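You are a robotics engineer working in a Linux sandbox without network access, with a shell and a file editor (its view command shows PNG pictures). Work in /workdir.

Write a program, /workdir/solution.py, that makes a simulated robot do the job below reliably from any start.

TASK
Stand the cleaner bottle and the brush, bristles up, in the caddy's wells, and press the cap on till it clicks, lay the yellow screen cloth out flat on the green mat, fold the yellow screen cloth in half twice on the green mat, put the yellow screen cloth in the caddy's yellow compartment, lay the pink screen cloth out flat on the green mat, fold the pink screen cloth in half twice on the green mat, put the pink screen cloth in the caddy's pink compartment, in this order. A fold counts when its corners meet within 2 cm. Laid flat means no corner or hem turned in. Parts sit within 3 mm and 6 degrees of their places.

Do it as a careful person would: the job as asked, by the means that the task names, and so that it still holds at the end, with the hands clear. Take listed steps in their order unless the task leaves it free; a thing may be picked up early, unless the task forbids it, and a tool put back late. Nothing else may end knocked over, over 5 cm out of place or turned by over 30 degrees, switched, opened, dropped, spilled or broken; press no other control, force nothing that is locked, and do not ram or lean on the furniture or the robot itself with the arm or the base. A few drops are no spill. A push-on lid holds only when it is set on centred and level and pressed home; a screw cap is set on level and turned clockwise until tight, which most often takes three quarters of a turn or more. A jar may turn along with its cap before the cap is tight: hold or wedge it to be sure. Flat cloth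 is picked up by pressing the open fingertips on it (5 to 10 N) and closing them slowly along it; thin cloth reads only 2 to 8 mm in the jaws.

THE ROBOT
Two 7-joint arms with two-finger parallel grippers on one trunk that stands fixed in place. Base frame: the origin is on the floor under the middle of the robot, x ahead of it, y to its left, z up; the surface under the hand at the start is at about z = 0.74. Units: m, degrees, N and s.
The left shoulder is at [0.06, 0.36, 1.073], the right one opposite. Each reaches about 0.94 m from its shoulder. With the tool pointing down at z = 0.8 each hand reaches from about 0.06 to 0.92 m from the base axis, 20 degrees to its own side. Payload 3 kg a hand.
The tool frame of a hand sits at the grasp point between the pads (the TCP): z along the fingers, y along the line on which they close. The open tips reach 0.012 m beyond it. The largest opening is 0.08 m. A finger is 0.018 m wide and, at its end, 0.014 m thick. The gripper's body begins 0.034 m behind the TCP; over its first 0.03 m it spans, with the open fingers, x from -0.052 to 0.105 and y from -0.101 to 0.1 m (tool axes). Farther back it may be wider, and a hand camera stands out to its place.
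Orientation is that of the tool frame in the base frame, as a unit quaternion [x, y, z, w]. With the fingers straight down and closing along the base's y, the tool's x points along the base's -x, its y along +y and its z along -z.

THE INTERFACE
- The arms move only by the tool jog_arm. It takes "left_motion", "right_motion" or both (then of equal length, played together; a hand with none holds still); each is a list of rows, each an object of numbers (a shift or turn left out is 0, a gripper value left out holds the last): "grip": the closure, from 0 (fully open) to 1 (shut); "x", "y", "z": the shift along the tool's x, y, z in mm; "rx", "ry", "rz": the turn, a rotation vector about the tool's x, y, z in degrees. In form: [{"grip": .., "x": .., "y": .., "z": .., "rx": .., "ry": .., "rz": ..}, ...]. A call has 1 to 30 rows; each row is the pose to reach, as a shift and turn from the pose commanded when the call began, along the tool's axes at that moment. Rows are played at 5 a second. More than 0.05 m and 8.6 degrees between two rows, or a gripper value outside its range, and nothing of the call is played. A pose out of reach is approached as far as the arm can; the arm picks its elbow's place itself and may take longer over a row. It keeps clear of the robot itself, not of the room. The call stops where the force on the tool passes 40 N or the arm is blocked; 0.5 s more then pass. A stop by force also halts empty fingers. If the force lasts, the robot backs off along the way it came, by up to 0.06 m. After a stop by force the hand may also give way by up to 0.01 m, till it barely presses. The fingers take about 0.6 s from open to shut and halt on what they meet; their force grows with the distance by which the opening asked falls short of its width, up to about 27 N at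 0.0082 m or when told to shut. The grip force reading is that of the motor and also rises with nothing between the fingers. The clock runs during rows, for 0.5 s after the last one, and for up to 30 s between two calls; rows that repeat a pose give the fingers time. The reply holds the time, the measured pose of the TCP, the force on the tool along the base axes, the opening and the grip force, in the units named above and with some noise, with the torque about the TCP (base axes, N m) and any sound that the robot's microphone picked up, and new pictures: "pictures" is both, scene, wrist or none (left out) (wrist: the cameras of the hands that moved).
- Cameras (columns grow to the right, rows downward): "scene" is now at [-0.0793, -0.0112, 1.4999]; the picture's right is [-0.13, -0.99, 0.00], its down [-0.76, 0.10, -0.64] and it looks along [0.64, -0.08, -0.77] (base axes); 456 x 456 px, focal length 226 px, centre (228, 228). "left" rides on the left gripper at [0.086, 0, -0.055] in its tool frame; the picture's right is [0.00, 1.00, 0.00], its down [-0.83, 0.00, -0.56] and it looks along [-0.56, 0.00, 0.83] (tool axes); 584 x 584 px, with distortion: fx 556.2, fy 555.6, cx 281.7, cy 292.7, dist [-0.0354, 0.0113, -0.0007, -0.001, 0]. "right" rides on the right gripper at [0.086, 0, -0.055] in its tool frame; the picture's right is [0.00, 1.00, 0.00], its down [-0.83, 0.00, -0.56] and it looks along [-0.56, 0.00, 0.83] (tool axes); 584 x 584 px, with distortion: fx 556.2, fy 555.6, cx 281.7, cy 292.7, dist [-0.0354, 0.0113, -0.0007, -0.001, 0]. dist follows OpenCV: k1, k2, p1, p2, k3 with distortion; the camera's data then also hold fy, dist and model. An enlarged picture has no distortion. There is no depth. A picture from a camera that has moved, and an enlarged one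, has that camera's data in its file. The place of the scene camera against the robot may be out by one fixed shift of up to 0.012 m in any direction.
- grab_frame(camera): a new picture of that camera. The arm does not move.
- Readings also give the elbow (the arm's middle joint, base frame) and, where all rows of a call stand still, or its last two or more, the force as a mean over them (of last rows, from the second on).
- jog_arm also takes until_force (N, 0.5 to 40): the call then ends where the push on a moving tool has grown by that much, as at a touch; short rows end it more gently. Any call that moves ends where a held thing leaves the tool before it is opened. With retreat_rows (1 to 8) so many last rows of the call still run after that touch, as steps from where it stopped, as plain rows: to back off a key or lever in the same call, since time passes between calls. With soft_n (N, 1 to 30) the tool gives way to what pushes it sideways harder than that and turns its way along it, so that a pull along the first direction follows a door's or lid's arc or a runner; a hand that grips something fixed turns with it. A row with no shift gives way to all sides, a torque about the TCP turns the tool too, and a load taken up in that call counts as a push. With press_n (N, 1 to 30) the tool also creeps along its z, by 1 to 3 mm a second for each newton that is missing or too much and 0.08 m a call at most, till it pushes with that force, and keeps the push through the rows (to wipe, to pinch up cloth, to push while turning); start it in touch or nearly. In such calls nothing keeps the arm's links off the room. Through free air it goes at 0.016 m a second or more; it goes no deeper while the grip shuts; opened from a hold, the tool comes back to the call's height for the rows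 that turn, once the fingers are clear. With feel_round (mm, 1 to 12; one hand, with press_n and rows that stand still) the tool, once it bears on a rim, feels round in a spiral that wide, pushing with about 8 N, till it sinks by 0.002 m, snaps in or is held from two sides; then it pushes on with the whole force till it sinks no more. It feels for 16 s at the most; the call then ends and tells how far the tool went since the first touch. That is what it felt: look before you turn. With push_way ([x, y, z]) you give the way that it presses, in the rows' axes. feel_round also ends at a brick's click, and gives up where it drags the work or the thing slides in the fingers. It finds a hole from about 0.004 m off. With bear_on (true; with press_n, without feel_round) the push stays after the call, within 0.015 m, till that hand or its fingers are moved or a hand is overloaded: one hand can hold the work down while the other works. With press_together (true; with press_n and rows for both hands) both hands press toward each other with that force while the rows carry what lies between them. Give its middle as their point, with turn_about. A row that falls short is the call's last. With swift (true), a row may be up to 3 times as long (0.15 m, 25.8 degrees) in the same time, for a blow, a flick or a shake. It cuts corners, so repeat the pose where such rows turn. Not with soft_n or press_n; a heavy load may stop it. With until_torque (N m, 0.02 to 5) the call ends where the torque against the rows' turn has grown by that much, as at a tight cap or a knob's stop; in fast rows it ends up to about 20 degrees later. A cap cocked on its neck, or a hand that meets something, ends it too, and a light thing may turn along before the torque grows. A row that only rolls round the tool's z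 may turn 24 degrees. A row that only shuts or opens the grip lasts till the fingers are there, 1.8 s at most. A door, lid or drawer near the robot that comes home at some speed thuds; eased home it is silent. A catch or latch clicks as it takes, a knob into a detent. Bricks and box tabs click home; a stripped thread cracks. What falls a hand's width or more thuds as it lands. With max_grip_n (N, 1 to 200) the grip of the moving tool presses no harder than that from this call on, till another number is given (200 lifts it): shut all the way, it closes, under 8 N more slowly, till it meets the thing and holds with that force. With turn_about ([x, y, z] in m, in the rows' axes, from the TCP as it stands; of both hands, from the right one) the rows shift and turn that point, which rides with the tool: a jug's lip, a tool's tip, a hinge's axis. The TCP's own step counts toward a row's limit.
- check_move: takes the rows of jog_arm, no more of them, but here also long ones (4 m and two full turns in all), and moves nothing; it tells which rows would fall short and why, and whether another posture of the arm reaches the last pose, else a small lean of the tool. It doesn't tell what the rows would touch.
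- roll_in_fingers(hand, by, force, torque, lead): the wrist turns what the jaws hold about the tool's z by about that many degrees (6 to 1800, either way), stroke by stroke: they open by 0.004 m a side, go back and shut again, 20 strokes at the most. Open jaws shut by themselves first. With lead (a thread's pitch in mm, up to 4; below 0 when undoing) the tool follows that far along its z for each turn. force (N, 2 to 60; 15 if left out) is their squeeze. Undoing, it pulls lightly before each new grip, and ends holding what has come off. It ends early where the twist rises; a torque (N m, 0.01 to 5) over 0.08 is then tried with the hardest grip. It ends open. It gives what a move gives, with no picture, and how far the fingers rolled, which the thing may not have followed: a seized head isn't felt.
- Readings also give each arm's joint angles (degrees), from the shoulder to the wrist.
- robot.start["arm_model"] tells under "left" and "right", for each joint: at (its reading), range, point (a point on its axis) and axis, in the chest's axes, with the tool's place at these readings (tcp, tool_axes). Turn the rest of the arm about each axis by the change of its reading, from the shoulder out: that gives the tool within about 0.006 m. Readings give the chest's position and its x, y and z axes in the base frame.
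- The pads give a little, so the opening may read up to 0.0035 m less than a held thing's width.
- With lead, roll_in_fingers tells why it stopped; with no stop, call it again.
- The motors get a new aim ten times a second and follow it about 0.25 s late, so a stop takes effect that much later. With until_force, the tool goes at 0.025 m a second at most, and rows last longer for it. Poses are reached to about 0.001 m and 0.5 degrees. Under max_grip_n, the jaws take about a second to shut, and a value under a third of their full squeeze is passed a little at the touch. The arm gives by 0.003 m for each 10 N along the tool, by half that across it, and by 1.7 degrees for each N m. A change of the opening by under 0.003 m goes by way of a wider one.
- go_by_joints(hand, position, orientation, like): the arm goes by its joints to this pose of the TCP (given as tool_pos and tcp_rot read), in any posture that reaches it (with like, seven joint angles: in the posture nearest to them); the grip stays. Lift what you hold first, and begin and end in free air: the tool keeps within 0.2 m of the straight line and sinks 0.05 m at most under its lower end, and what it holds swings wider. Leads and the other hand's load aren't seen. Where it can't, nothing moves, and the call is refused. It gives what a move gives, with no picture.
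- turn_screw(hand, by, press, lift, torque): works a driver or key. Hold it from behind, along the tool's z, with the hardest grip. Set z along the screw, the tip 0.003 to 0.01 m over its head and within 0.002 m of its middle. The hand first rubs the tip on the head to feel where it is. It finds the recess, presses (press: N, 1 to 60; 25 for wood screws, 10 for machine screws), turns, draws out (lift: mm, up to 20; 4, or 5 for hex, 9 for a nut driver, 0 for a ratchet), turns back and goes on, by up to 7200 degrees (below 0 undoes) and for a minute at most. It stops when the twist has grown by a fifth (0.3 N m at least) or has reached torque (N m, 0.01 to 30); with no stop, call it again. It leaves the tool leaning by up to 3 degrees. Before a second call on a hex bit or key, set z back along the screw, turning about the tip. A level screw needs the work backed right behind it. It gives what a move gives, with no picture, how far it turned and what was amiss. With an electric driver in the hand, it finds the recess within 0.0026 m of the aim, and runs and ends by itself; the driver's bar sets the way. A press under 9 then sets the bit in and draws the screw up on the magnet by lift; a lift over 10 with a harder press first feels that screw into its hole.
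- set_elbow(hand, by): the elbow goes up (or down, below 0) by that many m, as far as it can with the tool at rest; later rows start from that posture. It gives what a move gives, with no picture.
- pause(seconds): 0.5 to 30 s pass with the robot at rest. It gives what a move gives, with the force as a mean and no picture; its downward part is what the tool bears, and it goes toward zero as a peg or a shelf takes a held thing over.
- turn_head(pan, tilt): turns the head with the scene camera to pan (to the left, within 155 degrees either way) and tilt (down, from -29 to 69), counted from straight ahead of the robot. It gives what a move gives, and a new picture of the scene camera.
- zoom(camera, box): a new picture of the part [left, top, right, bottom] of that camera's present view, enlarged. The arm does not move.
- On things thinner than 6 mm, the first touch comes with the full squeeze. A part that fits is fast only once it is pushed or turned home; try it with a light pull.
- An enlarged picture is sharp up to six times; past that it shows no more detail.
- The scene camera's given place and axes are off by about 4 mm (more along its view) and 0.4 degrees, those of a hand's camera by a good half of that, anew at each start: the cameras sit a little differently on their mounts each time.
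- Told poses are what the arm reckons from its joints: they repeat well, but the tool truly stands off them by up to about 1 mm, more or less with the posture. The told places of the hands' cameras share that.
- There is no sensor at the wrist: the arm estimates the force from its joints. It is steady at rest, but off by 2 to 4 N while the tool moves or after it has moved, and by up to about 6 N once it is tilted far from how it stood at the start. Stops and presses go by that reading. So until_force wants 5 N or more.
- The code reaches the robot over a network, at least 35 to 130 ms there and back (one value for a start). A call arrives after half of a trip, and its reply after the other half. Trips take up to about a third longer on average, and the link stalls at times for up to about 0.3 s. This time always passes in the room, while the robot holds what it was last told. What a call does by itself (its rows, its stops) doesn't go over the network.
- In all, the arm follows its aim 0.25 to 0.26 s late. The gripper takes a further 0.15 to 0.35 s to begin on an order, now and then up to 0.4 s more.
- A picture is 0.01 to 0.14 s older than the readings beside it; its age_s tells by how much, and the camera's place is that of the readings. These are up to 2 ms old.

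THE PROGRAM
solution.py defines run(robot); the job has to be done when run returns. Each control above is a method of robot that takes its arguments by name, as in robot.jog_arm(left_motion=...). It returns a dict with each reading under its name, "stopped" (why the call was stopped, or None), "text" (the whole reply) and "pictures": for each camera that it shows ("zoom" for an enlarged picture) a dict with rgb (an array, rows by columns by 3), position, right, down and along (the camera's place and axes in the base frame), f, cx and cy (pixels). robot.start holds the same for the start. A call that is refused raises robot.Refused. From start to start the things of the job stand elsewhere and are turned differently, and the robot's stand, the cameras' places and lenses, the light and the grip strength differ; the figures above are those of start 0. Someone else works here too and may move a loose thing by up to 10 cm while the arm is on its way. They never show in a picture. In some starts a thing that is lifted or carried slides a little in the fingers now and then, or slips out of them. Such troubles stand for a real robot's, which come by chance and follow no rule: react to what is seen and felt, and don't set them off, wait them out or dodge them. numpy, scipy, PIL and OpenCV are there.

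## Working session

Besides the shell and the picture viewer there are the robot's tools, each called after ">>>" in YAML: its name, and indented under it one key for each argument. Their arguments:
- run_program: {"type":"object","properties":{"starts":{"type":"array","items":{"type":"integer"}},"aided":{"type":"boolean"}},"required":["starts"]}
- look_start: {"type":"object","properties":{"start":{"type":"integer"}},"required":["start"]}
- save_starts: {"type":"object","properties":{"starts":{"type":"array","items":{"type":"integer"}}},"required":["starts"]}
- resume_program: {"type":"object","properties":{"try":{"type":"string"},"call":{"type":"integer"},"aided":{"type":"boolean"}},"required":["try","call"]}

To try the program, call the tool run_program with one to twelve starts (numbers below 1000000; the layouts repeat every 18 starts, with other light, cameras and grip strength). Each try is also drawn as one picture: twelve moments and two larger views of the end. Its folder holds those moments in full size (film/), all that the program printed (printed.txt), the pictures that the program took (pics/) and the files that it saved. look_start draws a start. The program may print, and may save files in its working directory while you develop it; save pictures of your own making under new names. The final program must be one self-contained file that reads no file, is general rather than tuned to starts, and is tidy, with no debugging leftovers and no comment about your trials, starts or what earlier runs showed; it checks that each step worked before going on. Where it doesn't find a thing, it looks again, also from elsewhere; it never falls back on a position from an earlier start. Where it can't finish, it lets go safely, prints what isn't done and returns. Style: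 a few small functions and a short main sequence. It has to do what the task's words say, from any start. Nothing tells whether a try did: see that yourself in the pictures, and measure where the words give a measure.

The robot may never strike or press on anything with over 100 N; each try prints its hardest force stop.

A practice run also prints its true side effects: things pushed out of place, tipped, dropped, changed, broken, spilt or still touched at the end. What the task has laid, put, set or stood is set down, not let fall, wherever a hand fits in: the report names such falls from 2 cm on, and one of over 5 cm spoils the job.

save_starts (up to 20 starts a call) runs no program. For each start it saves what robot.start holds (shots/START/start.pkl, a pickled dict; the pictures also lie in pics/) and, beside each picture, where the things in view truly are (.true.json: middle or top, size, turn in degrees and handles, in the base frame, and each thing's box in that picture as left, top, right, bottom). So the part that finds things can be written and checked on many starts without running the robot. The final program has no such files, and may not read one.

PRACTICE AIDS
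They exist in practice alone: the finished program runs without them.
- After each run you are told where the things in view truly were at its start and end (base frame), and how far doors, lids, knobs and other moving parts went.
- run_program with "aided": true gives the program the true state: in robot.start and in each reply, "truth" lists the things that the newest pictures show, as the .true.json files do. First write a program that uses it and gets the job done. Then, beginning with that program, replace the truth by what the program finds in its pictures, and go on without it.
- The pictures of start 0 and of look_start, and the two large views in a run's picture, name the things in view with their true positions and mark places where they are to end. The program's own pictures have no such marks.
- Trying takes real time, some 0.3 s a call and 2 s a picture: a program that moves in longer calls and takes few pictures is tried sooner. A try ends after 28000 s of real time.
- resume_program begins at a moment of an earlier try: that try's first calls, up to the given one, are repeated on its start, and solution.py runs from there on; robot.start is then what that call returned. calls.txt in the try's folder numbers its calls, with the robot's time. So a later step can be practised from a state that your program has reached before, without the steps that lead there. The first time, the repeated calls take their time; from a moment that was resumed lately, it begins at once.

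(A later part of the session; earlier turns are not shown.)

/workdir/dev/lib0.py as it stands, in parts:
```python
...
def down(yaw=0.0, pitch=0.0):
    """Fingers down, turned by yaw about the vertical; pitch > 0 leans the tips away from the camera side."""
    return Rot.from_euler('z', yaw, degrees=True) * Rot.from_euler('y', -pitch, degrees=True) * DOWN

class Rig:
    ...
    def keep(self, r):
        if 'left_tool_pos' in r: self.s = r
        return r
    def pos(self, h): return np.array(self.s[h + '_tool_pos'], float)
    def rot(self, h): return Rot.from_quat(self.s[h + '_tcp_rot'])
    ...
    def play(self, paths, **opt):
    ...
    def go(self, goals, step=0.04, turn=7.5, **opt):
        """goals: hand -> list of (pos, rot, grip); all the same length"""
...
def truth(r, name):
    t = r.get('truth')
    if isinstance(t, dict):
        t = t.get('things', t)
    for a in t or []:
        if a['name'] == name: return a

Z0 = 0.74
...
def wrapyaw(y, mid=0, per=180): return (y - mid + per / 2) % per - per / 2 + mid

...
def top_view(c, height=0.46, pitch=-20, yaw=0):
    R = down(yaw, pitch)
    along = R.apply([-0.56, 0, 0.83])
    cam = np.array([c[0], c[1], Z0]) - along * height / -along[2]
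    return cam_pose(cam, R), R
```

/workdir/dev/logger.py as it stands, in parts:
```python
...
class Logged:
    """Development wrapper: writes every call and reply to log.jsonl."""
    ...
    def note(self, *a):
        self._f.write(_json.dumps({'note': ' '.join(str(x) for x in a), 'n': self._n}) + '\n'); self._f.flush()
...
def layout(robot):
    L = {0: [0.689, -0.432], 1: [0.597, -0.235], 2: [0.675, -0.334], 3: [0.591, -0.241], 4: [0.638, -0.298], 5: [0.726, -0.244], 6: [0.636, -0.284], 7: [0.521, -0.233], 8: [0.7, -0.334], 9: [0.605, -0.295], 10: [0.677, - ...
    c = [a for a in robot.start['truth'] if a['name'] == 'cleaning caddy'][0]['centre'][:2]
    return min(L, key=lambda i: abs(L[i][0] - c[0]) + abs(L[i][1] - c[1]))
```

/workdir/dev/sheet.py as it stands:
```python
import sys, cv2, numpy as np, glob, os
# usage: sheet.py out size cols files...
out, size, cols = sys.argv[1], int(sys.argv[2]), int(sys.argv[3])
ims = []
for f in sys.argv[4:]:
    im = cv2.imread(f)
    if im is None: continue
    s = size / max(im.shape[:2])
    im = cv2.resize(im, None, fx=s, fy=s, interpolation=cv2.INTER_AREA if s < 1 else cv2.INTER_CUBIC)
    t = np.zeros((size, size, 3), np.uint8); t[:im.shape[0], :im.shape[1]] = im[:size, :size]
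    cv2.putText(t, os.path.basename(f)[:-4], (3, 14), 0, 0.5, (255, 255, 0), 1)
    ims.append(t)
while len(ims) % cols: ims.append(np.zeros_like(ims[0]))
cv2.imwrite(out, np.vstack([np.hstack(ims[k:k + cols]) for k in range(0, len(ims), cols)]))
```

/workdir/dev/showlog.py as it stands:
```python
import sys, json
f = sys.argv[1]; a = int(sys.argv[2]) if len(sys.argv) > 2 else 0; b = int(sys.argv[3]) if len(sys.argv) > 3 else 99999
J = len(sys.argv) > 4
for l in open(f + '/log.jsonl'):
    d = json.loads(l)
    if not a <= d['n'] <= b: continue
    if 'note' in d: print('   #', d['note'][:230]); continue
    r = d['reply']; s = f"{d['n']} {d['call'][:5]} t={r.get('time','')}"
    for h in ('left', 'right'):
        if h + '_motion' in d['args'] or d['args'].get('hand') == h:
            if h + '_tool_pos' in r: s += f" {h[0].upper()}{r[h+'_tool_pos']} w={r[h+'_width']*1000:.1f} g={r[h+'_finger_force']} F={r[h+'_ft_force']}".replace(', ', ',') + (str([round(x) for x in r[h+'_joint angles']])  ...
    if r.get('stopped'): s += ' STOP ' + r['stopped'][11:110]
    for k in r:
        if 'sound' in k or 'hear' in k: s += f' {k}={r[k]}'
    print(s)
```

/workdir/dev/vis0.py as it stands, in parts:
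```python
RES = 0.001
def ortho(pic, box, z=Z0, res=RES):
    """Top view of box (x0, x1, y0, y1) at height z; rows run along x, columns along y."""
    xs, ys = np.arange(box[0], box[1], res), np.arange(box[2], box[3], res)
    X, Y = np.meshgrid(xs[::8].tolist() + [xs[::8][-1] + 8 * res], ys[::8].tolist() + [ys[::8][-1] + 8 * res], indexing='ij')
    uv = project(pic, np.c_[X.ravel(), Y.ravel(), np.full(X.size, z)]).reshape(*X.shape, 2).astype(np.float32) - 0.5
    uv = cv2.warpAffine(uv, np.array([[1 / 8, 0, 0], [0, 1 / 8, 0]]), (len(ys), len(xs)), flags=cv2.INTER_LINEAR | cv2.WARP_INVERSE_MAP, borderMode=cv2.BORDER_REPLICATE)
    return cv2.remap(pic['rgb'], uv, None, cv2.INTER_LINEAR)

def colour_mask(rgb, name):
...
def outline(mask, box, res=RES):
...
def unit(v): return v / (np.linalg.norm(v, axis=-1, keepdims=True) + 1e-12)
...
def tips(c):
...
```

```bash
cd /workdir/dev
cat > prim0.py <<'EOF'

def head(d): return np.degrees(np.arctan2(d[1], d[0]))
def dirv(a): return np.array([np.cos(np.radians(a)), np.sin(np.radians(a))])
SIDE = {'left': 1, 'right': -1}
def hand_yaw(h, yaw): return wrapyaw(yaw, -80 * SIDE[h])
def reach(h, p): return np.hypot(p[0] - 0.06, p[1] - 0.36 * SIDE[h])
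def yaw_of(r): return head(-r.apply([1, 0, 0]))

def discs(p, yaw):
    x, y = -dirv(yaw), dirv(yaw + 90)
    c = [np.array(p[:2]) + t * y for t in np.linspace(-0.072, 0.072, 7)] + [np.array(p[:2]) + t * x for t in (0, 0.06, 0.09)]
    return np.array(c), np.array([0.034] * 7 + [0.06, 0.02, 0.022])
def clearance(pl, yl, pr, yr):
    (a, ra), (b, rb) = discs(pl, yl), discs(pr, yr)
    return (np.linalg.norm(a[:, None] - b[None], axis=2) - ra[:, None] - rb[None]).min()

def glide(rig, goals, speed=0.2, smooth=5, turn=38, **opt):
    """goals: hand -> [(x, y, z, yaw)], constant speed, boxcar-smoothed so a hanging cloth does not swing."""
    W = {}
    for h, g in goals.items():
        y0 = wrapyaw(yaw_of(rig.rot(h)), -80 * SIDE[h], 360)
        W[h] = np.array([[*rig.pos(h), y0]] + [list(q) for q in g], float)
        for i in range(1, len(W[h])):
            if np.isnan(W[h][i, 3]): W[h][i, 3] = W[h][i - 1, 3]
    sp = np.broadcast_to(speed, (len(next(iter(goals.values()))),))
    dt = np.max([np.maximum(np.linalg.norm(np.diff(w[:, :3], axis=0), axis=1) / sp, np.abs(np.diff(w[:, 3])) / turn) for w in W.values()], 0) + 1e-6
    T = np.r_[0, np.cumsum(dt)]
    t = np.linspace(0, T[-1], int(np.ceil(T[-1] / 0.2)) + 1)[1:]
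    paths = {}
    for h, w in W.items():
        s = np.array([np.interp(t, T, w[:, k]) for k in range(4)]).T
        s = np.r_[[w[0]] * (smooth - 1), s, [w[-1]] * (smooth - 1)] if smooth > 1 else s
        s = np.array([s[i:i + smooth].mean(0) for i in range(len(s) - smooth + 1)])
        paths[h] = [(q[:3], down(q[3]), None) for q in s]
    return rig.play(paths, **opt)

def pinch2(rig, spots, opening=0.036, press=7, close=6, grip_n=None, pictures=None):
    g0 = 1 - opening / 0.08
    rig.go({h: [([*p[:2], Z0 + 0.08], down(yaw), g0), ([*p[:2], Z0 + 0.017], down(yaw), g0)] for h, (p, yaw) in spots.items()}, step=0.048, turn=8.4)
    rows = [{'grip': g0}] * 3 + [{'grip': g} for g in np.linspace(g0, 1, close + 1)[1:]]
    kw = {'pictures': pictures} if pictures else {}
    if grip_n: kw['max_grip_n'] = grip_n
    r = rig.keep(rig.robot.jog_arm(**{h + '_motion': rows for h in spots}, press_n=press, **kw))
    return r

def look(rig, c, name, box, tag, hands=('left', 'right')):
    g = {}
    for h in hands:
        p, R = top_view([c[0], c[1] + 0.0 * SIDE[h]], 0.47, -8, -90 * SIDE[h])
        g[h] = [(p, R, 0)]
    r = rig.go(g, step=0.048, turn=8.4, pictures='wrist')
    ims = [ortho(r['pictures'][h], box) for h in hands]
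    ms = [colour_mask(im, name) for im in ims]
    seen = [cv2.erode(((im.max(2) > 0) & ~((im.astype(int).max(2) - im.min(2) < 14) & (im.max(2) < 75) & (im[..., 1] < 1.15 * im[..., 0]))).astype(np.uint8), np.ones((7, 7))) > 0 for im in ims]
    m = (np.any(ms, 0) & np.all([m | ~s for m, s in zip(ms, seen)], 0)).astype(np.uint8)
    o = outline(m, box)
    T = tips(o)
    K = truth(r, name + ' screen cloth')
    rig.robot.note(tag, K['own_corners'], K['lies_open'])
    px = lambda p: (int((p[1] - box[2]) / RES), int((p[0] - box[0]) / RES))
    im = np.ascontiguousarray(np.where(seen[0][..., None], ims[0], ims[-1])[..., ::-1])
    for q in o[::2]: cv2.circle(im, px(q), 0, (255, 255, 255), -1)
    for k in K['own_corners']: cv2.circle(im, px(k), 6, (0, 0, 255), 2)
    cv2.putText(im, f"open {K['lies_open']} area {cv2.contourArea(o.astype(np.float32)):.4f}", (5, 40), 0, 0.6, (255, 255, 255), 1)
    return o, T, im, np.array(K['own_corners']), px

def release(rig, out, grip=0.6):
    rig.go({h: [(None, None, grip)] + [(rig.pos(h) + [*d, 0.03], None, grip), (rig.pos(h) + [*d, 0.09], None, grip)] for h, d in out.items()}, step=0.03)
EOF
cat > e6.py <<'EOF'
NAN = float('nan')
def run(robot):
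    robot = Logged(robot)
    rig = Rig(robot)
    lay = layout(robot)
    name = 'yellow'
    N = name + ' screen cloth'
    y = truth(robot.start, N); mx, my = truth(robot.start, 'green mat')['top'][:2]
    c = np.array(y['centre'])
    k = np.array(y['own_corners'][2]); d = unit((c - k)[:2])
    p = k[:2] + 0.03 * d
    yaw = hand_yaw('left', head(d))
    rig.go({'left': [([*p, 0.9], down(yaw), 0.5)], 'right': [([0.45, -0.3, 1.1], down(60), 0.5)]}, step=0.048, turn=8.4)
    r = pinch2(rig, {'left': (p, yaw)})
    print('w', r['left_width'], end=' ')
    X = mx - 0.11
    yw = [-90, -20, -160][lay % 3]
    r = glide(rig, {'left': [(*p, 0.82, NAN), (c[0], c[1], 1.0, NAN), (c[0], c[1] - 0.02, 1.15, NAN), (X, my + 0.07, 1.16, yw)]}, speed=0.22)
    print(r['left_width'])
    glide(rig, {'left': [(X, my + 0.23, 1.04, NAN), (X, my + 0.46, 0.81, NAN), (X, my + 0.52, 0.757, NAN)]}, speed=0.18)
    release(rig, {'left': (0, 0.005)})
    box = (mx - 0.3, mx + 0.3, my - 0.03, my + 0.57)
    cen = [X, my + 0.33]
    for it in range(4):
        o, T, im, K, px = look(rig, cen, name, box, f'look{it}')
        near = lambda q: min(T, key=lambda t: np.linalg.norm(t['p'] - q[:2]))
        spots = None
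        if it == 0:
            A = max(T, key=lambda t: t['p'][1]); C = max(T, key=lambda t: np.linalg.norm(t['p'] - A['p']))
            s = 1 if C['runs'][1] > C['runs'][0] else -1
            n = int(min(max(C['runs']) - 0.02, 0.11) / 0.002)
            i = C['i'] + s * n
            tan = unit(o[(i + 6) % len(o)] - o[(i - 6) % len(o)]); nrm = np.array([-tan[1], tan[0]])
            spots = {'left': (A['p'] + 0.028 * A['d'], hand_yaw('left', head(A['d']))), 'right': (o[i % len(o)] + 0.014 * nrm, hand_yaw('right', head(nrm)))}
        else:
            best = None
            TT = [t for t in T if np.linalg.norm(K[:, :2] - t['p'], axis=1).min() < 0.02]
            for a in TT:
                for b in TT:
                    D = a['p'] - b['p']; L = np.linalg.norm(D)
                    sp = {h: (t['p'] + 0.03 * t['d'], hand_yaw(h, head(t['d']))) for h, t in (('left', a), ('right', b))}
                    if D[1] < 0.1 or not 0.22 < L < 0.33 or reach('left', a['p']) > 0.81 or reach('right', b['p']) > 0.81: continue
                    if clearance(*sp['left'], *sp['right']) < 0.015: continue
                    s = (a['score'] + 0.15) * (b['score'] + 0.15) * (0.15 + np.exp(-((L - 0.28) / 0.03) ** 2))
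                    if best is None or s > best: best, spots = s, sp
        if spots:
            for q, yw in spots.values():
                cv2.line(im, px(q - 0.018 * dirv(yw + 90)), px(q + 0.018 * dirv(yw + 90)), (255, 0, 0), 2)
        cv2.imwrite(f'o{it}.png', im)
        if spots is None or it == 3: break
        r = pinch2(rig, spots)
        w0 = r['left_width'], r['right_width']
        sep = np.linalg.norm(spots['left'][0] - spots['right'][0])
        mid = (spots['left'][0] + spots['right'][0]) / 2
        x0 = max(0.33, mx - 0.33); Y = my + 0.19
        half = sep / 2 - 0.015
        r = glide(rig, {h: [(*rig.pos(h)[:2], 0.80, NAN), (mid[0], mid[1] + SIDE[h] * half, 1.05, -90 * SIDE[h]), (x0, Y + SIDE[h] * half, 1.08, NAN)] for h in SIDE}, speed=0.2)
        if min(r['left_width'], r['right_width']) < 0.001: 
            print('lost', w0, r['left_width'], r['right_width']); break
        r = rig.go({h: [([x0, Y + SIDE[h] * 0.2, 1.08], None, None)] for h in SIDE}, step=0.005, until_force=5)
        half = (rig.pos('left') - rig.pos('right'))[1] / 2
        print('sep', round(sep, 3), '->', round(2 * half, 3), w0, r['left_width'], r['right_width'])
        half -= 0.009
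        Y = my + 0.04 + half
        x1 = max(0.70, mx + 0.05)
        glide(rig, {h: [(x0 + 0.01, Y + SIDE[h] * half, 1.06, NAN), (x0 + 0.16, Y + SIDE[h] * half, 0.95, NAN), (x1 - 0.05, Y + SIDE[h] * half, 0.79, -110 * SIDE[h]), (x1, Y + SIDE[h] * half, 0.757, -125 * SIDE[h])] for h in SIDE}, speed=0.16)
        release(rig, {h: (0.004, 0.004 * SIDE[h]) for h in SIDE})
        cen = [x1 - 0.13, Y]
EOF
cat lib0.py logger.py vis0.py prim0.py e6.py > ../solution.py; cat > grid.sh <<'EOF'
#!/bin/bash
# grid.sh run size out "starts" "names"
cd /workdir; F=""; n=0
for s in $4; do n=0; for k in $5; do n=$((n+1)); f=runs/$1_start$s/$k.png; if [ -f $f ]; then cp $f /tmp/s${s}_$(basename $k).png; F="$F /tmp/s${s}_$(basename $k).png"; else F="$F dev/blank.png"; fi; done; done
python3 dev/sheet.py view/$3.png $2 $((n*${6:-1})) $F
EOF
chmod +x grid.sh; python3 -c "
import cv2,numpy as np; cv2.imwrite('blank.png',np.zeros((50,50,3),np.uint8))"
```

```text
(no output)
```

>>> run_program:
  starts: [3,1,2,6,10,11]
  aided: true

```text
start 3: the program ran to its end; ended at 32 s after 10 calls; force stops 1, the hardest at 40 N; side effects: none; picture: runs/007_start3/film.png
truly, at the start (base frame, m): cleaning caddy middle [0.591, -0.241, 0.758], turned -90.0 degrees; screen cleaner bottle middle [0.541, -0.241, 0.803], turned -90.0 degrees; dusting brush middle [0.641, -0.181, 0.791], turned -90.0 degrees; bottle cap middle [0.446, -0.176, 0.76], turned 90.0 degrees; yellow screen cloth middle [0.489, 0.358, 0.758], its own corners [[0.429, 0.288, 0.741], [0.477, 0.364, 0.741], [0.534, 0.458, 0.741], [0.571, 0.385, 0.753]], 21% lying open; green mat top [0.607, -0.075, 0.74], turned -90.0 degrees; caddy's yellow compartment top [0.494, -0.214, 0.744], turned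 -90.0 degrees; pink screen cloth middle [0.725, 0.354, 0.761], its own corners [[0.634, 0.305, 0.741], [0.67, 0.413, 0.742], [0.682, 0.453, 0.769], [0.799, 0.278, 0.767]], 27% lying open; caddy's pink compartment top [0.688, -0.214, 0.744], turned -90.0 degrees; orange t-shirt middle [0.57, -0.547, 0.793], its own corners (two of the hem, then the upper outer ends) [[0.691, -0.526, 0.795], [0.687, -0.591, 0.79], [0.6, -0.618, 0.791], [0.605, -0.475, 0.793]], the middle of its top edge [0.696, -0.547, 0.789], 28% lying open; folded orange t-shirt middle [0.58, -0.553, 0.771], turned -89.0 degrees; folded orange t-shirt middle [0.588, -0.548, 0.75], turned -91.0 degrees
truly, at the end (base frame, m): cleaning caddy middle [0.591, -0.241, 0.758], turned -90.0 degrees; dusting brush middle [0.641, -0.181, 0.791], turned -90.0 degrees; bottle cap middle [0.446, -0.176, 0.76], turned 90.0 degrees; yellow screen cloth middle [0.488, 0.36, 0.756], its own corners [[0.428, 0.29, 0.741], [0.477, 0.364, 0.741], [0.52, 0.464, 0.741], [0.569, 0.39, 0.752]], 22% lying open; green mat top [0.607, -0.075, 0.74], turned -90.0 degrees; pink screen cloth middle [0.725, 0.354, 0.761], its own corners [[0.634, 0.305, 0.741], [0.67, 0.413, 0.742], [0.682, 0.453, 0.769], [0.799, 0.278, 0.767]], 27% lying open
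w 0.0 stopped: stopped in row 4 (left hand): the held thing left the tool; the commanded pose is now the 
0.0
stopped: stopped in row 13 (right hand): the force on the tool passed its limit at 40 N (the readin
lost (0.0, 0.0) 0.0 0.0

start 1: the program ran to its end; ended at 33 s after 10 calls; force stops 1, the hardest at 42 N; side effects: none; picture: runs/007_start1/film.png
truly, at the start (base frame, m): cleaning caddy middle [0.597, -0.235, 0.758], turned -82.0 degrees; screen cleaner bottle middle [0.547, -0.242, 0.803], turned -82.0 degrees; dusting brush middle [0.638, -0.168, 0.791], turned -82.0 degrees; bottle cap middle [0.444, -0.191, 0.76], turned 98.0 degrees; yellow screen cloth middle [0.438, 0.358, 0.758], its own corners [[0.378, 0.289, 0.741], [0.427, 0.364, 0.741], [0.484, 0.458, 0.741], [0.521, 0.385, 0.753]], 21% lying open; green mat top [0.557, -0.075, 0.74], turned -90.0 degrees; caddy's yellow compartment top [0.497, -0.222, 0.744], turned -82.0 degrees; pink screen cloth middle [0.72, 0.359, 0.76], its own corners [[0.653, 0.307, 0.777], [0.654, 0.413, 0.741], [0.693, 0.491, 0.765], [0.781, 0.287, 0.759]], 30% lying open; caddy's pink compartment top [0.689, -0.194, 0.744], turned -82.0 degrees; orange t-shirt middle [0.521, -0.546, 0.793], its own corners (two of the hem, then the upper outer ends) [[0.641, -0.526, 0.795], [0.637, -0.591, 0.79], [0.55, -0.617, 0.791], [0.555, -0.475, 0.793]], the middle of its top edge [0.646, -0.547, 0.789], 28% lying open
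truly, at the end (base frame, m): cleaning caddy middle [0.597, -0.235, 0.758], turned -82.0 degrees; screen cleaner bottle middle [0.547, -0.242, 0.803], turned -82.0 degrees; dusting brush middle [0.638, -0.168, 0.791], turned -82.0 degrees; bottle cap middle [0.444, -0.191, 0.76], turned 98.0 degrees; yellow screen cloth middle [0.439, 0.36, 0.756], its own corners [[0.378, 0.29, 0.741], [0.427, 0.364, 0.741], [0.479, 0.465, 0.741], [0.522, 0.389, 0.751]], 22% lying open; green mat top [0.557, -0.075, 0.74], turned -90.0 degrees; caddy's yellow compartment top [0.497, -0.222, 0.744], turned -82.0 degrees; pink screen cloth middle [0.72, 0.359, 0.76], its own corners [[0.653, 0.307, 0.777], [0.654, 0.413, 0.741], [0.693, 0.491, 0.765], [0.781, 0.287, 0.759]], 30% lying open; caddy's pink compartment top [0.689, -0.194, 0.744], turned -82.0 degrees
w 0.0 stopped: stopped in row 4 (left hand): the held thing left the tool; the commanded pose is now the 
0.0
stopped: stopped in row 13 (left hand): the force on the tool passed its limit at 42 N (the reading
lost (0.0, 0.0) 0.0 0.0

start 2: the program ran to its end; ended at 36 s after 10 calls; force stops 1, the hardest at 53 N; side effects: none; picture: runs/007_start2/film.png
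truly, at the start (base frame, m): cleaning caddy middle [0.675, -0.334, 0.758], turned -80.0 degrees; screen cleaner bottle middle [0.626, -0.342, 0.803], turned -80.0 degrees; dusting brush middle [0.714, -0.266, 0.791], turned -80.0 degrees; bottle cap middle [0.521, -0.295, 0.76], turned 100.0 degrees; yellow screen cloth middle [0.539, 0.258, 0.758], its own corners [[0.479, 0.188, 0.741], [0.527, 0.264, 0.741], [0.584, 0.358, 0.741], [0.621, 0.285, 0.753]], 21% lying open; green mat top [0.657, -0.175, 0.74], turned -90.0 degrees; caddy's yellow compartment top [0.575, -0.324, 0.744], turned -80.0 degrees; pink screen cloth middle [0.824, 0.206, 0.759], its own corners [[0.733, 0.167, 0.765], [0.771, 0.276, 0.741], [0.799, 0.341, 0.743], [0.884, 0.149, 0.741]], 35% lying open; caddy's pink compartment top [0.766, -0.29, 0.744], turned -80.0 degrees; orange t-shirt middle [0.62, -0.647, 0.793], its own corners (two of the hem, then the upper outer ends) [[0.741, -0.626, 0.795], [0.737, -0.691, 0.79], [0.65, -0.718, 0.791], [0.655, -0.575, 0.793]], the middle of its top edge [0.746, -0.647, 0.789], 28% lying open
truly, at the end (base frame, m): cleaning caddy middle [0.675, -0.334, 0.758], turned -80.0 degrees; screen cleaner bottle middle [0.626, -0.342, 0.803], turned -80.0 degrees; dusting brush middle [0.714, -0.266, 0.791], turned -80.0 degrees; bottle cap middle [0.521, -0.295, 0.76], turned 100.0 degrees; yellow screen cloth middle [0.537, 0.26, 0.756], its own corners [[0.478, 0.19, 0.741], [0.527, 0.264, 0.741], [0.565, 0.365, 0.741], [0.618, 0.29, 0.753]], 22% lying open; green mat top [0.657, -0.175, 0.74], turned -90.0 degrees; caddy's yellow compartment top [0.575, -0.324, 0.744], turned -80.0 degrees; pink screen cloth middle [0.824, 0.206, 0.759],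 its own corners [[0.733, 0.167, 0.765], [0.771, 0.276, 0.741], [0.799, 0.341, 0.743], [0.884, 0.149, 0.741]], 35% lying open
w 0.0052 0.0052
stopped: stopped in row 13 (left hand): the force on the tool passed its limit at 53 N (the reading
lost (0.0, 0.0) 0.0 0.0

start 6: the program ran to its end; ended at 70 s after 17 calls; force stops 0; side effects: kit yellow is still touched; picture: runs/007_start6/film.png
truly, at the start (base frame, m): cleaning caddy middle [0.636, -0.284, 0.758], turned -89.0 degrees; screen cleaner bottle middle [0.586, -0.285, 0.803], turned -89.0 degrees; dusting brush middle [0.685, -0.223, 0.791], turned -89.0 degrees; bottle cap middle [0.49, -0.222, 0.76], turned 91.0 degrees; yellow screen cloth middle [0.538, 0.308, 0.758], its own corners [[0.478, 0.239, 0.741], [0.527, 0.314, 0.741], [0.584, 0.408, 0.741], [0.621, 0.335, 0.753]], 21% lying open; green mat top [0.657, -0.125, 0.74], turned -90.0 degrees; caddy's yellow compartment top [0.538, -0.259, 0.744], turned -89.0 degrees; pink screen cloth middle [0.819, 0.345, 0.759], its own corners [[0.737, 0.296, 0.775], [0.736, 0.402, 0.741], [0.779, 0.456, 0.768], [0.885, 0.268, 0.752]], 30% lying open; caddy's pink compartment top [0.732, -0.255, 0.744], turned -89.0 degrees; orange t-shirt middle [0.621, -0.596, 0.793], its own corners (two of the hem, then the upper outer ends) [[0.741, -0.576, 0.795], [0.737, -0.641, 0.79], [0.65, -0.667, 0.791], [0.655, -0.525, 0.793]], the middle of its top edge [0.746, -0.597, 0.789], 28% lying open; folded orange t-shirt middle [0.63, -0.603, 0.771], turned -89.0 degrees; folded orange t-shirt middle [0.639, -0.598, 0.75], turned -91.0 degrees
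truly, at the end (base frame, m): cleaning caddy middle [0.636, -0.284, 0.758], turned -89.0 degrees; screen cleaner bottle middle [0.586, -0.285, 0.803], turned -89.0 degrees; dusting brush middle [0.685, -0.223, 0.791], turned -89.0 degrees; bottle cap middle [0.49, -0.222, 0.76], turned 91.0 degrees; yellow screen cloth middle [0.339, -0.021, 0.89], its own corners [[0.33, -0.072, 1.074], [0.299, -0.036, 0.819], [0.426, -0.075, 0.742], [0.318, 0.009, 0.823]], 15% lying open; green mat top [0.657, -0.125, 0.74], turned -90.0 degrees; caddy's yellow compartment top [0.538, -0.259, 0.744], turned -89.0 degrees; pink screen cloth middle [0.819, 0.345, 0.759], its own corners [[0.737, 0.296, 0.775], [0.736, 0.402, 0.741], [0.779, 0.456, 0.768], [0.885, 0.268, 0.752]], 30% lying open; caddy's pink compartment top [0.732, -0.255, 0.744], turned -89.0 degrees
w 0.0 stopped: stopped in row 4 (left hand): the held thing left the tool; the commanded pose is now the 
0.0
sep 0.161 -> 0.334 (0.0023, 0.0017) 0.0023 0.0014
lost (0.0, 0.0024) 0.0 0.0024

start 10: the program ran to its end; ended at 35 s after 10 calls; force stops 1, the hardest at 41 N; side effects: none; picture: runs/007_start10/film.png
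truly, at the start (base frame, m): cleaning caddy middle [0.677, -0.184, 0.758], turned -82.0 degrees; screen cleaner bottle middle [0.628, -0.191, 0.803], turned -82.0 degrees; dusting brush middle [0.718, -0.117, 0.791], turned -82.0 degrees; bottle cap middle [0.525, -0.139, 0.76], turned 98.0 degrees; yellow screen cloth middle [0.489, 0.408, 0.758], its own corners [[0.429, 0.338, 0.741], [0.477, 0.414, 0.741], [0.534, 0.508, 0.741], [0.571, 0.435, 0.753]], 21% lying open; green mat top [0.607, -0.025, 0.74], turned -90.0 degrees; caddy's yellow compartment top [0.577, -0.17, 0.744], turned -82.0 degrees; pink screen cloth middle [0.768, 0.424, 0.757], its own corners [[0.678, 0.367, 0.749], [0.713, 0.499, 0.741], [0.738, 0.548, 0.743], [0.868, 0.391, 0.741]], 37% lying open; caddy's pink compartment top [0.77, -0.144, 0.744], turned -82.0 degrees; orange t-shirt middle [0.57, -0.497, 0.793], its own corners (two of the hem, then the upper outer ends) [[0.691, -0.476, 0.795], [0.687, -0.541, 0.79], [0.6, -0.568, 0.791], [0.605, -0.425, 0.793]], the middle of its top edge [0.696, -0.497, 0.789], 28% lying open
truly, at the end (base frame, m): cleaning caddy middle [0.677, -0.184, 0.758], turned -82.0 degrees; screen cleaner bottle middle [0.628, -0.191, 0.803], turned -82.0 degrees; dusting brush middle [0.718, -0.117, 0.791], turned -82.0 degrees; bottle cap middle [0.525, -0.139, 0.76], turned 98.0 degrees; yellow screen cloth middle [0.487, 0.41, 0.756], its own corners [[0.428, 0.34, 0.741], [0.477, 0.414, 0.741], [0.522, 0.516, 0.741], [0.566, 0.443, 0.753]], 21% lying open; green mat top [0.607, -0.025, 0.74], turned -90.0 degrees; pink screen cloth middle [0.768, 0.424, 0.757], its own corners [[0.678, 0.367, 0.749], [0.713, 0.499, 0.741], [0.738, 0.548, 0.743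], [0.868, 0.391, 0.741]], 37% lying open; caddy's pink compartment top [0.77, -0.144, 0.744], turned -82.0 degrees
w 0.0 0.0
stopped: stopped in row 13 (left hand): the force on the tool passed its limit at 41 N (the reading
lost (0.0, 0.0) 0.0 0.0

start 11: the program ran to its end; ended at 33 s after 10 calls; force stops 1, the hardest at 40 N; side effects: none; picture: runs/007_start11/film.png
truly, at the start (base frame, m): cleaning caddy middle [0.591, -0.297, 0.758], turned -91.0 degrees; screen cleaner bottle middle [0.541, -0.297, 0.803], turned -91.0 degrees; dusting brush middle [0.642, -0.238, 0.791], turned -91.0 degrees; bottle cap middle [0.447, -0.23, 0.76], turned 89.0 degrees; yellow screen cloth middle [0.488, 0.308, 0.758], its own corners [[0.428, 0.239, 0.741], [0.477, 0.314, 0.741], [0.534, 0.408, 0.741], [0.571, 0.335, 0.753]], 21% lying open; green mat top [0.607, -0.125, 0.74], turned -90.0 degrees; caddy's yellow compartment top [0.494, -0.269, 0.744], turned -91.0 degrees; pink screen cloth middle [0.78, 0.312, 0.757], its own corners [[0.734, 0.241, 0.776], [0.727, 0.384, 0.741], [0.773, 0.438, 0.769], [0.853, 0.269, 0.741]], 31% lying open; caddy's pink compartment top [0.688, -0.272, 0.744], turned -91.0 degrees; orange t-shirt middle [0.571, -0.596, 0.793], its own corners (two of the hem, then the upper outer ends) [[0.691, -0.576, 0.795], [0.687, -0.641, 0.79], [0.6, -0.667, 0.791], [0.605, -0.525, 0.793]], the middle of its top edge [0.696, -0.597, 0.789], 28% lying open; folded orange t-shirt middle [0.58, -0.603, 0.771], turned -89.0 degrees; folded orange t-shirt middle [0.589, -0.598, 0.75], turned -91.0 degrees
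truly, at the end (base frame, m): cleaning caddy middle [0.591, -0.297, 0.758], turned -91.0 degrees; screen cleaner bottle middle [0.541, -0.297, 0.803], turned -91.0 degrees; dusting brush middle [0.642, -0.238, 0.791], turned -91.0 degrees; bottle cap middle [0.447, -0.23, 0.76], turned 89.0 degrees; yellow screen cloth middle [0.488, 0.31, 0.756], its own corners [[0.428, 0.24, 0.741], [0.477, 0.314, 0.741], [0.516, 0.415, 0.741], [0.571, 0.339, 0.752]], 22% lying open; green mat top [0.607, -0.125, 0.74], turned -90.0 degrees; caddy's yellow compartment top [0.494, -0.269, 0.744], turned -91.0 degrees; pink screen cloth middle [0.78, 0.312, 0.757], its own corners [[0.734, 0.241, 0.776], [0.727, 0.384, 0.741], [0.773, 0.438, 0.769], [0.853, 0.269, 0.741]], 31% lying open; caddy's pink compartment top [0.688, -0.272, 0.744], turned -91.0 degrees
w 0.0 stopped: stopped in row 4 (left hand): the held thing left the tool; the commanded pose is now the 
0.0
stopped: stopped in row 13 (right hand): the force on the tool passed its limit at 40 N (the readin
lost (0.0, 0.0) 0.0 0.0
```

```bash
cd /workdir; dev/grid.sh 007 300 s "3 1 2 6 10 11" "o0 o1 o2" 2
```

```text
(no output)
```

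View /workdir/view/s.png

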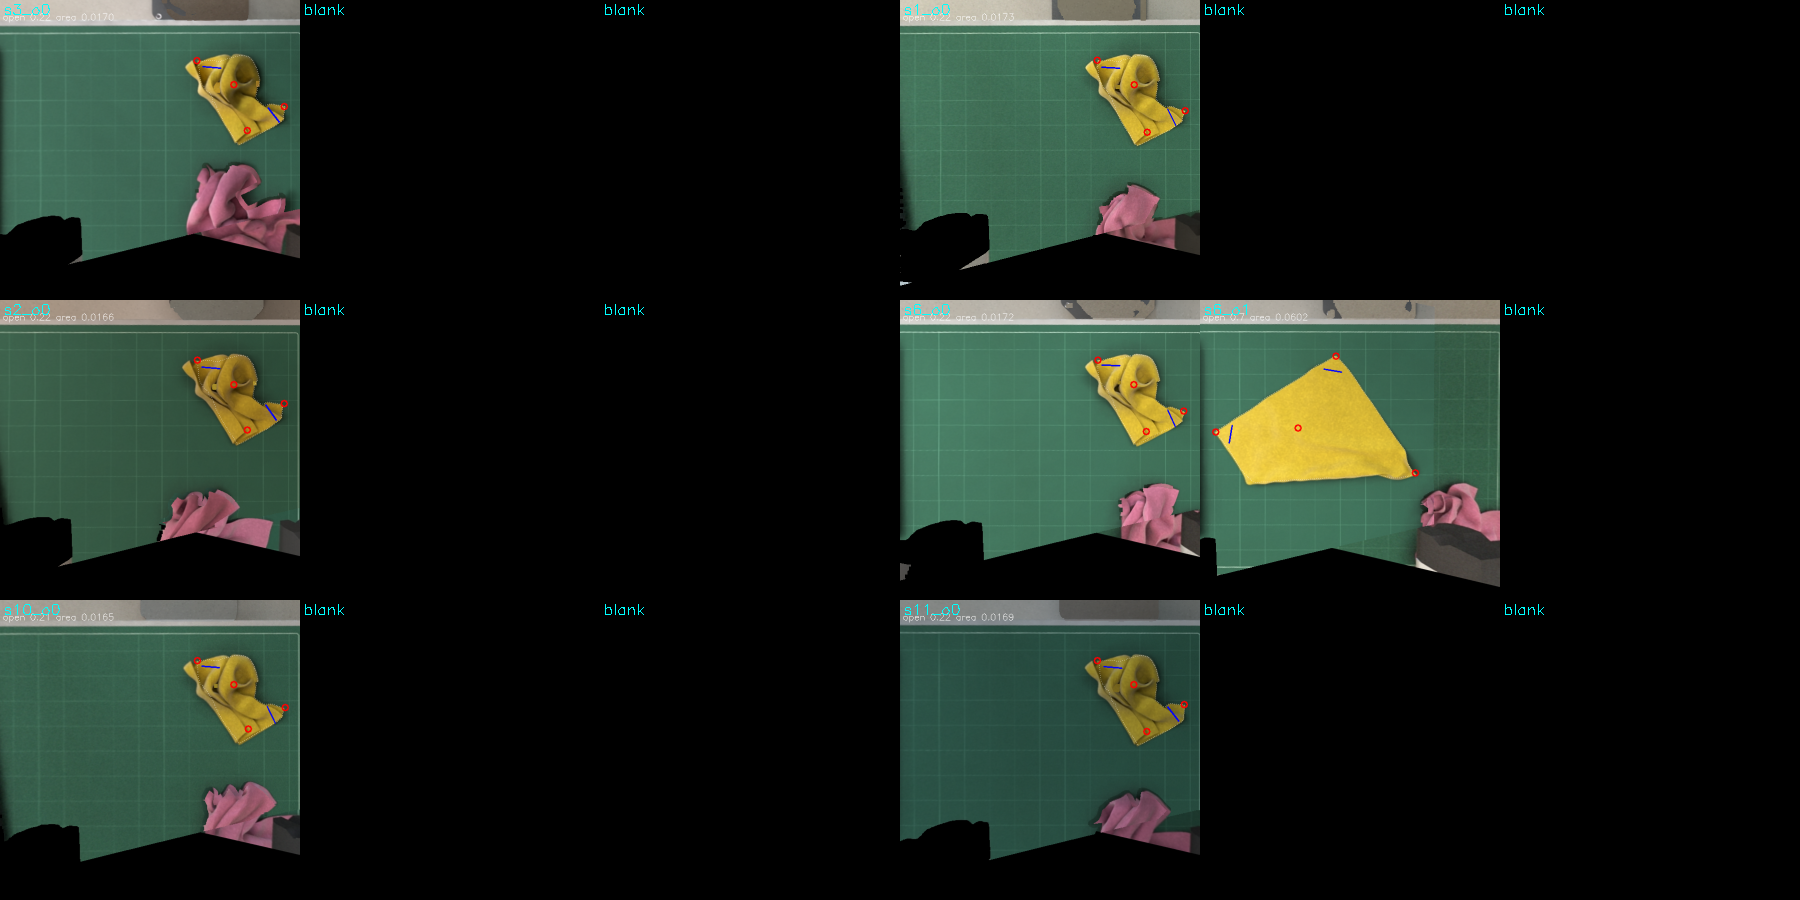

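```bash
cd /workdir; python3 dev/showlog.py runs/007_start6 2 18 | cut -c1-250; for s in 3 1 2 10; do python3 dev/showlog.py runs/007_start$s 3 3; done; python3 - <<'EOF'
import json
for l in open('/workdir/runs/007_start3/log.jsonl'):
    d=json.loads(l)
    if d['n'] in (3,) and 'call' in d: print({k:v for k,v in d['reply'].items() if k.startswith('left') or k in ('stopped',)}, d['reply']['text'].split('head pan')[1])
EOF
```

```text
2 jog_a t=4.8 L[0.5712,0.3812,0.7576] w=36.0 g=0.0 F=[-0.2,0.1,1.8]
3 jog_a t=9.5 L[0.5717,0.3814,0.7556] w=0.0 g=14.5 F=[1.3,0.6,7.2]
4 jog_a t=10.7 L[0.5704,0.3796,0.7754] w=0.0 g=14.4 F=[-0.3,-0.3,0.7] STOP row 4 (left hand): the held thing left the tool; the commanded pose is now the measured one
5 jog_a t=16.5 L[0.5471,0.3957,0.7558] w=0.0 g=14.4 F=[-0.6,1.5,0.8]
6 jog_a t=18.6 L[0.5466,0.4012,0.8454] w=32.0 g=0.1 F=[0.1,0.4,-0.1]
7 jog_a t=21.6 L[0.5484,0.3552,1.145] w=79.8 g=0.0 F=[0.4,0.2,0.9] R[0.5469,0.0522,1.1439] w=80.0 g=0.1 F=[0.4,1.3,-1.2]
   # look0 [[0.478, 0.241, 0.741], [0.527, 0.314, 0.741], [0.58, 0.414, 0.741], [0.621, 0.338, 0.752]] 0.22
8 jog_a t=27.3 L[0.5972,0.3918,0.7568] w=35.8 g=0.1 F=[13.3,10.3,7.0] R[0.4843,0.2669,0.7569] w=36.1 g=0.0 F=[-13.5,-8.7,8.2]
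9 jog_a t=30.7 L[0.5968,0.3916,0.7548] w=2.3 g=24.9 F=[11.8,11.0,6.7] R[0.4843,0.2668,0.7566] w=1.7 g=25.0 F=[-11.7,-10.7,7.6]
10 jog_a t=37.2 L[0.323,0.1199,1.0668] w=2.3 g=24.8 F=[0.4,1.2,1.8] R[0.3328,0.0057,1.0824] w=1.4 g=24.8 F=[0.4,0.4,0.0]
11 jog_a t=42.8 L[0.3288,0.2313,1.0765] w=2.3 g=24.7 F=[0.8,-1.3,0.9] R[0.3306,-0.1024,1.08] w=1.4 g=25.1 F=[1.1,3.0,-2.1] STOP row 25 (right hand): the force on the tool changed by as much as was asked; the commanded pose now 
12 jog_a t=47.4 L[0.7052,0.2305,0.7559] w=2.2 g=25.0 F=[-0.9,1.1,2.0] R[0.7085,-0.0852,0.7597] w=1.4 g=24.6 F=[-0.3,2.4,-0.4]
13 jog_a t=49.7 L[0.7094,0.2346,0.8459] w=32.2 g=0.0 F=[0.9,0.7,1.6] R[0.7135,-0.09,0.8491] w=31.4 g=0.0 F=[0.7,0.9,-1.7]
14 jog_a t=51.6 L[0.5769,0.2257,1.1429] w=80.0 g=0.1 F=[1.6,0.9,1.2] R[0.5776,-0.08,1.1437] w=79.8 g=0.1 F=[2.0,0.8,-0.5]
   # look1 [[0.622, -0.124, 0.741], [0.47, 0.117, 0.741], [0.704, 0.276, 0.751], [0.614, 0.041, 0.741]] 0.7
15 jog_a t=55.5 L[0.4982,0.1112,0.7573] w=35.9 g=0.0 F=[-0.4,1.8,0.3] R[0.6251,-0.0947,0.7577] w=36.4 g=0.1 F=[0.5,0.7,-2.4]
16 jog_a t=64.5 L[0.4979,0.1102,0.7539] w=0.0 g=13.2 F=[1.5,0.1,5.2] R[0.6254,-0.0932,0.7538] w=2.4 g=25.3 F=[0.3,1.3,7.1]
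17 jog_a t=69.5 L[0.3309,0.1687,1.0782] w=0.0 g=13.2 F=[0.1,1.2,-0.1] R[0.3299,-0.0427,1.0773] w=2.4 g=24.6 F=[1.3,0.0,-1.5]
3 jog_a t=8.1 L[0.5228,0.4311,0.7551] w=0.0 g=19.6 F=[1.4,1.0,8.0]
3 jog_a t=7.4 L[0.4721,0.4305,0.7552] w=0.0 g=20.7 F=[1.9,-0.4,7.1]
3 jog_a t=8.0 L[0.5729,0.3314,0.7558] w=5.2 g=0.0 F=[-0.2,0.0,4.0] STOP row 8 (left hand): the held thing left the tool; the commanded pose is now the measured one
3 jog_a t=8.2 L[0.522,0.4818,0.755] w=0.0 g=28.9 F=[0.5,-1.4,7.6]
{'stopped': None, 'left_tool_pos': [0.5228, 0.4311, 0.7551], 'left_tcp_rot': [0.839, 0.544, 0.003, 0.002], 'left_ft_force': [1.4, 1.0, 8.0], 'left_mean force': [0.45, 0.08, 6.75], 'left_wrist_torque': [0.0, -0.02, -0.15], 'left_width': 0.0, 'left_finger_force': 19.6, 'left_joint angles': [-3.9, 26.7, -3.4, 140.8, 7.9, 12.2, -128.9], 'left_elbow': [0.2748, 0.38, 1.318], "left joints allow a turn about the tool's z of": [130.0, -290.0]} , tilt: [-5.4, 50.1]
```

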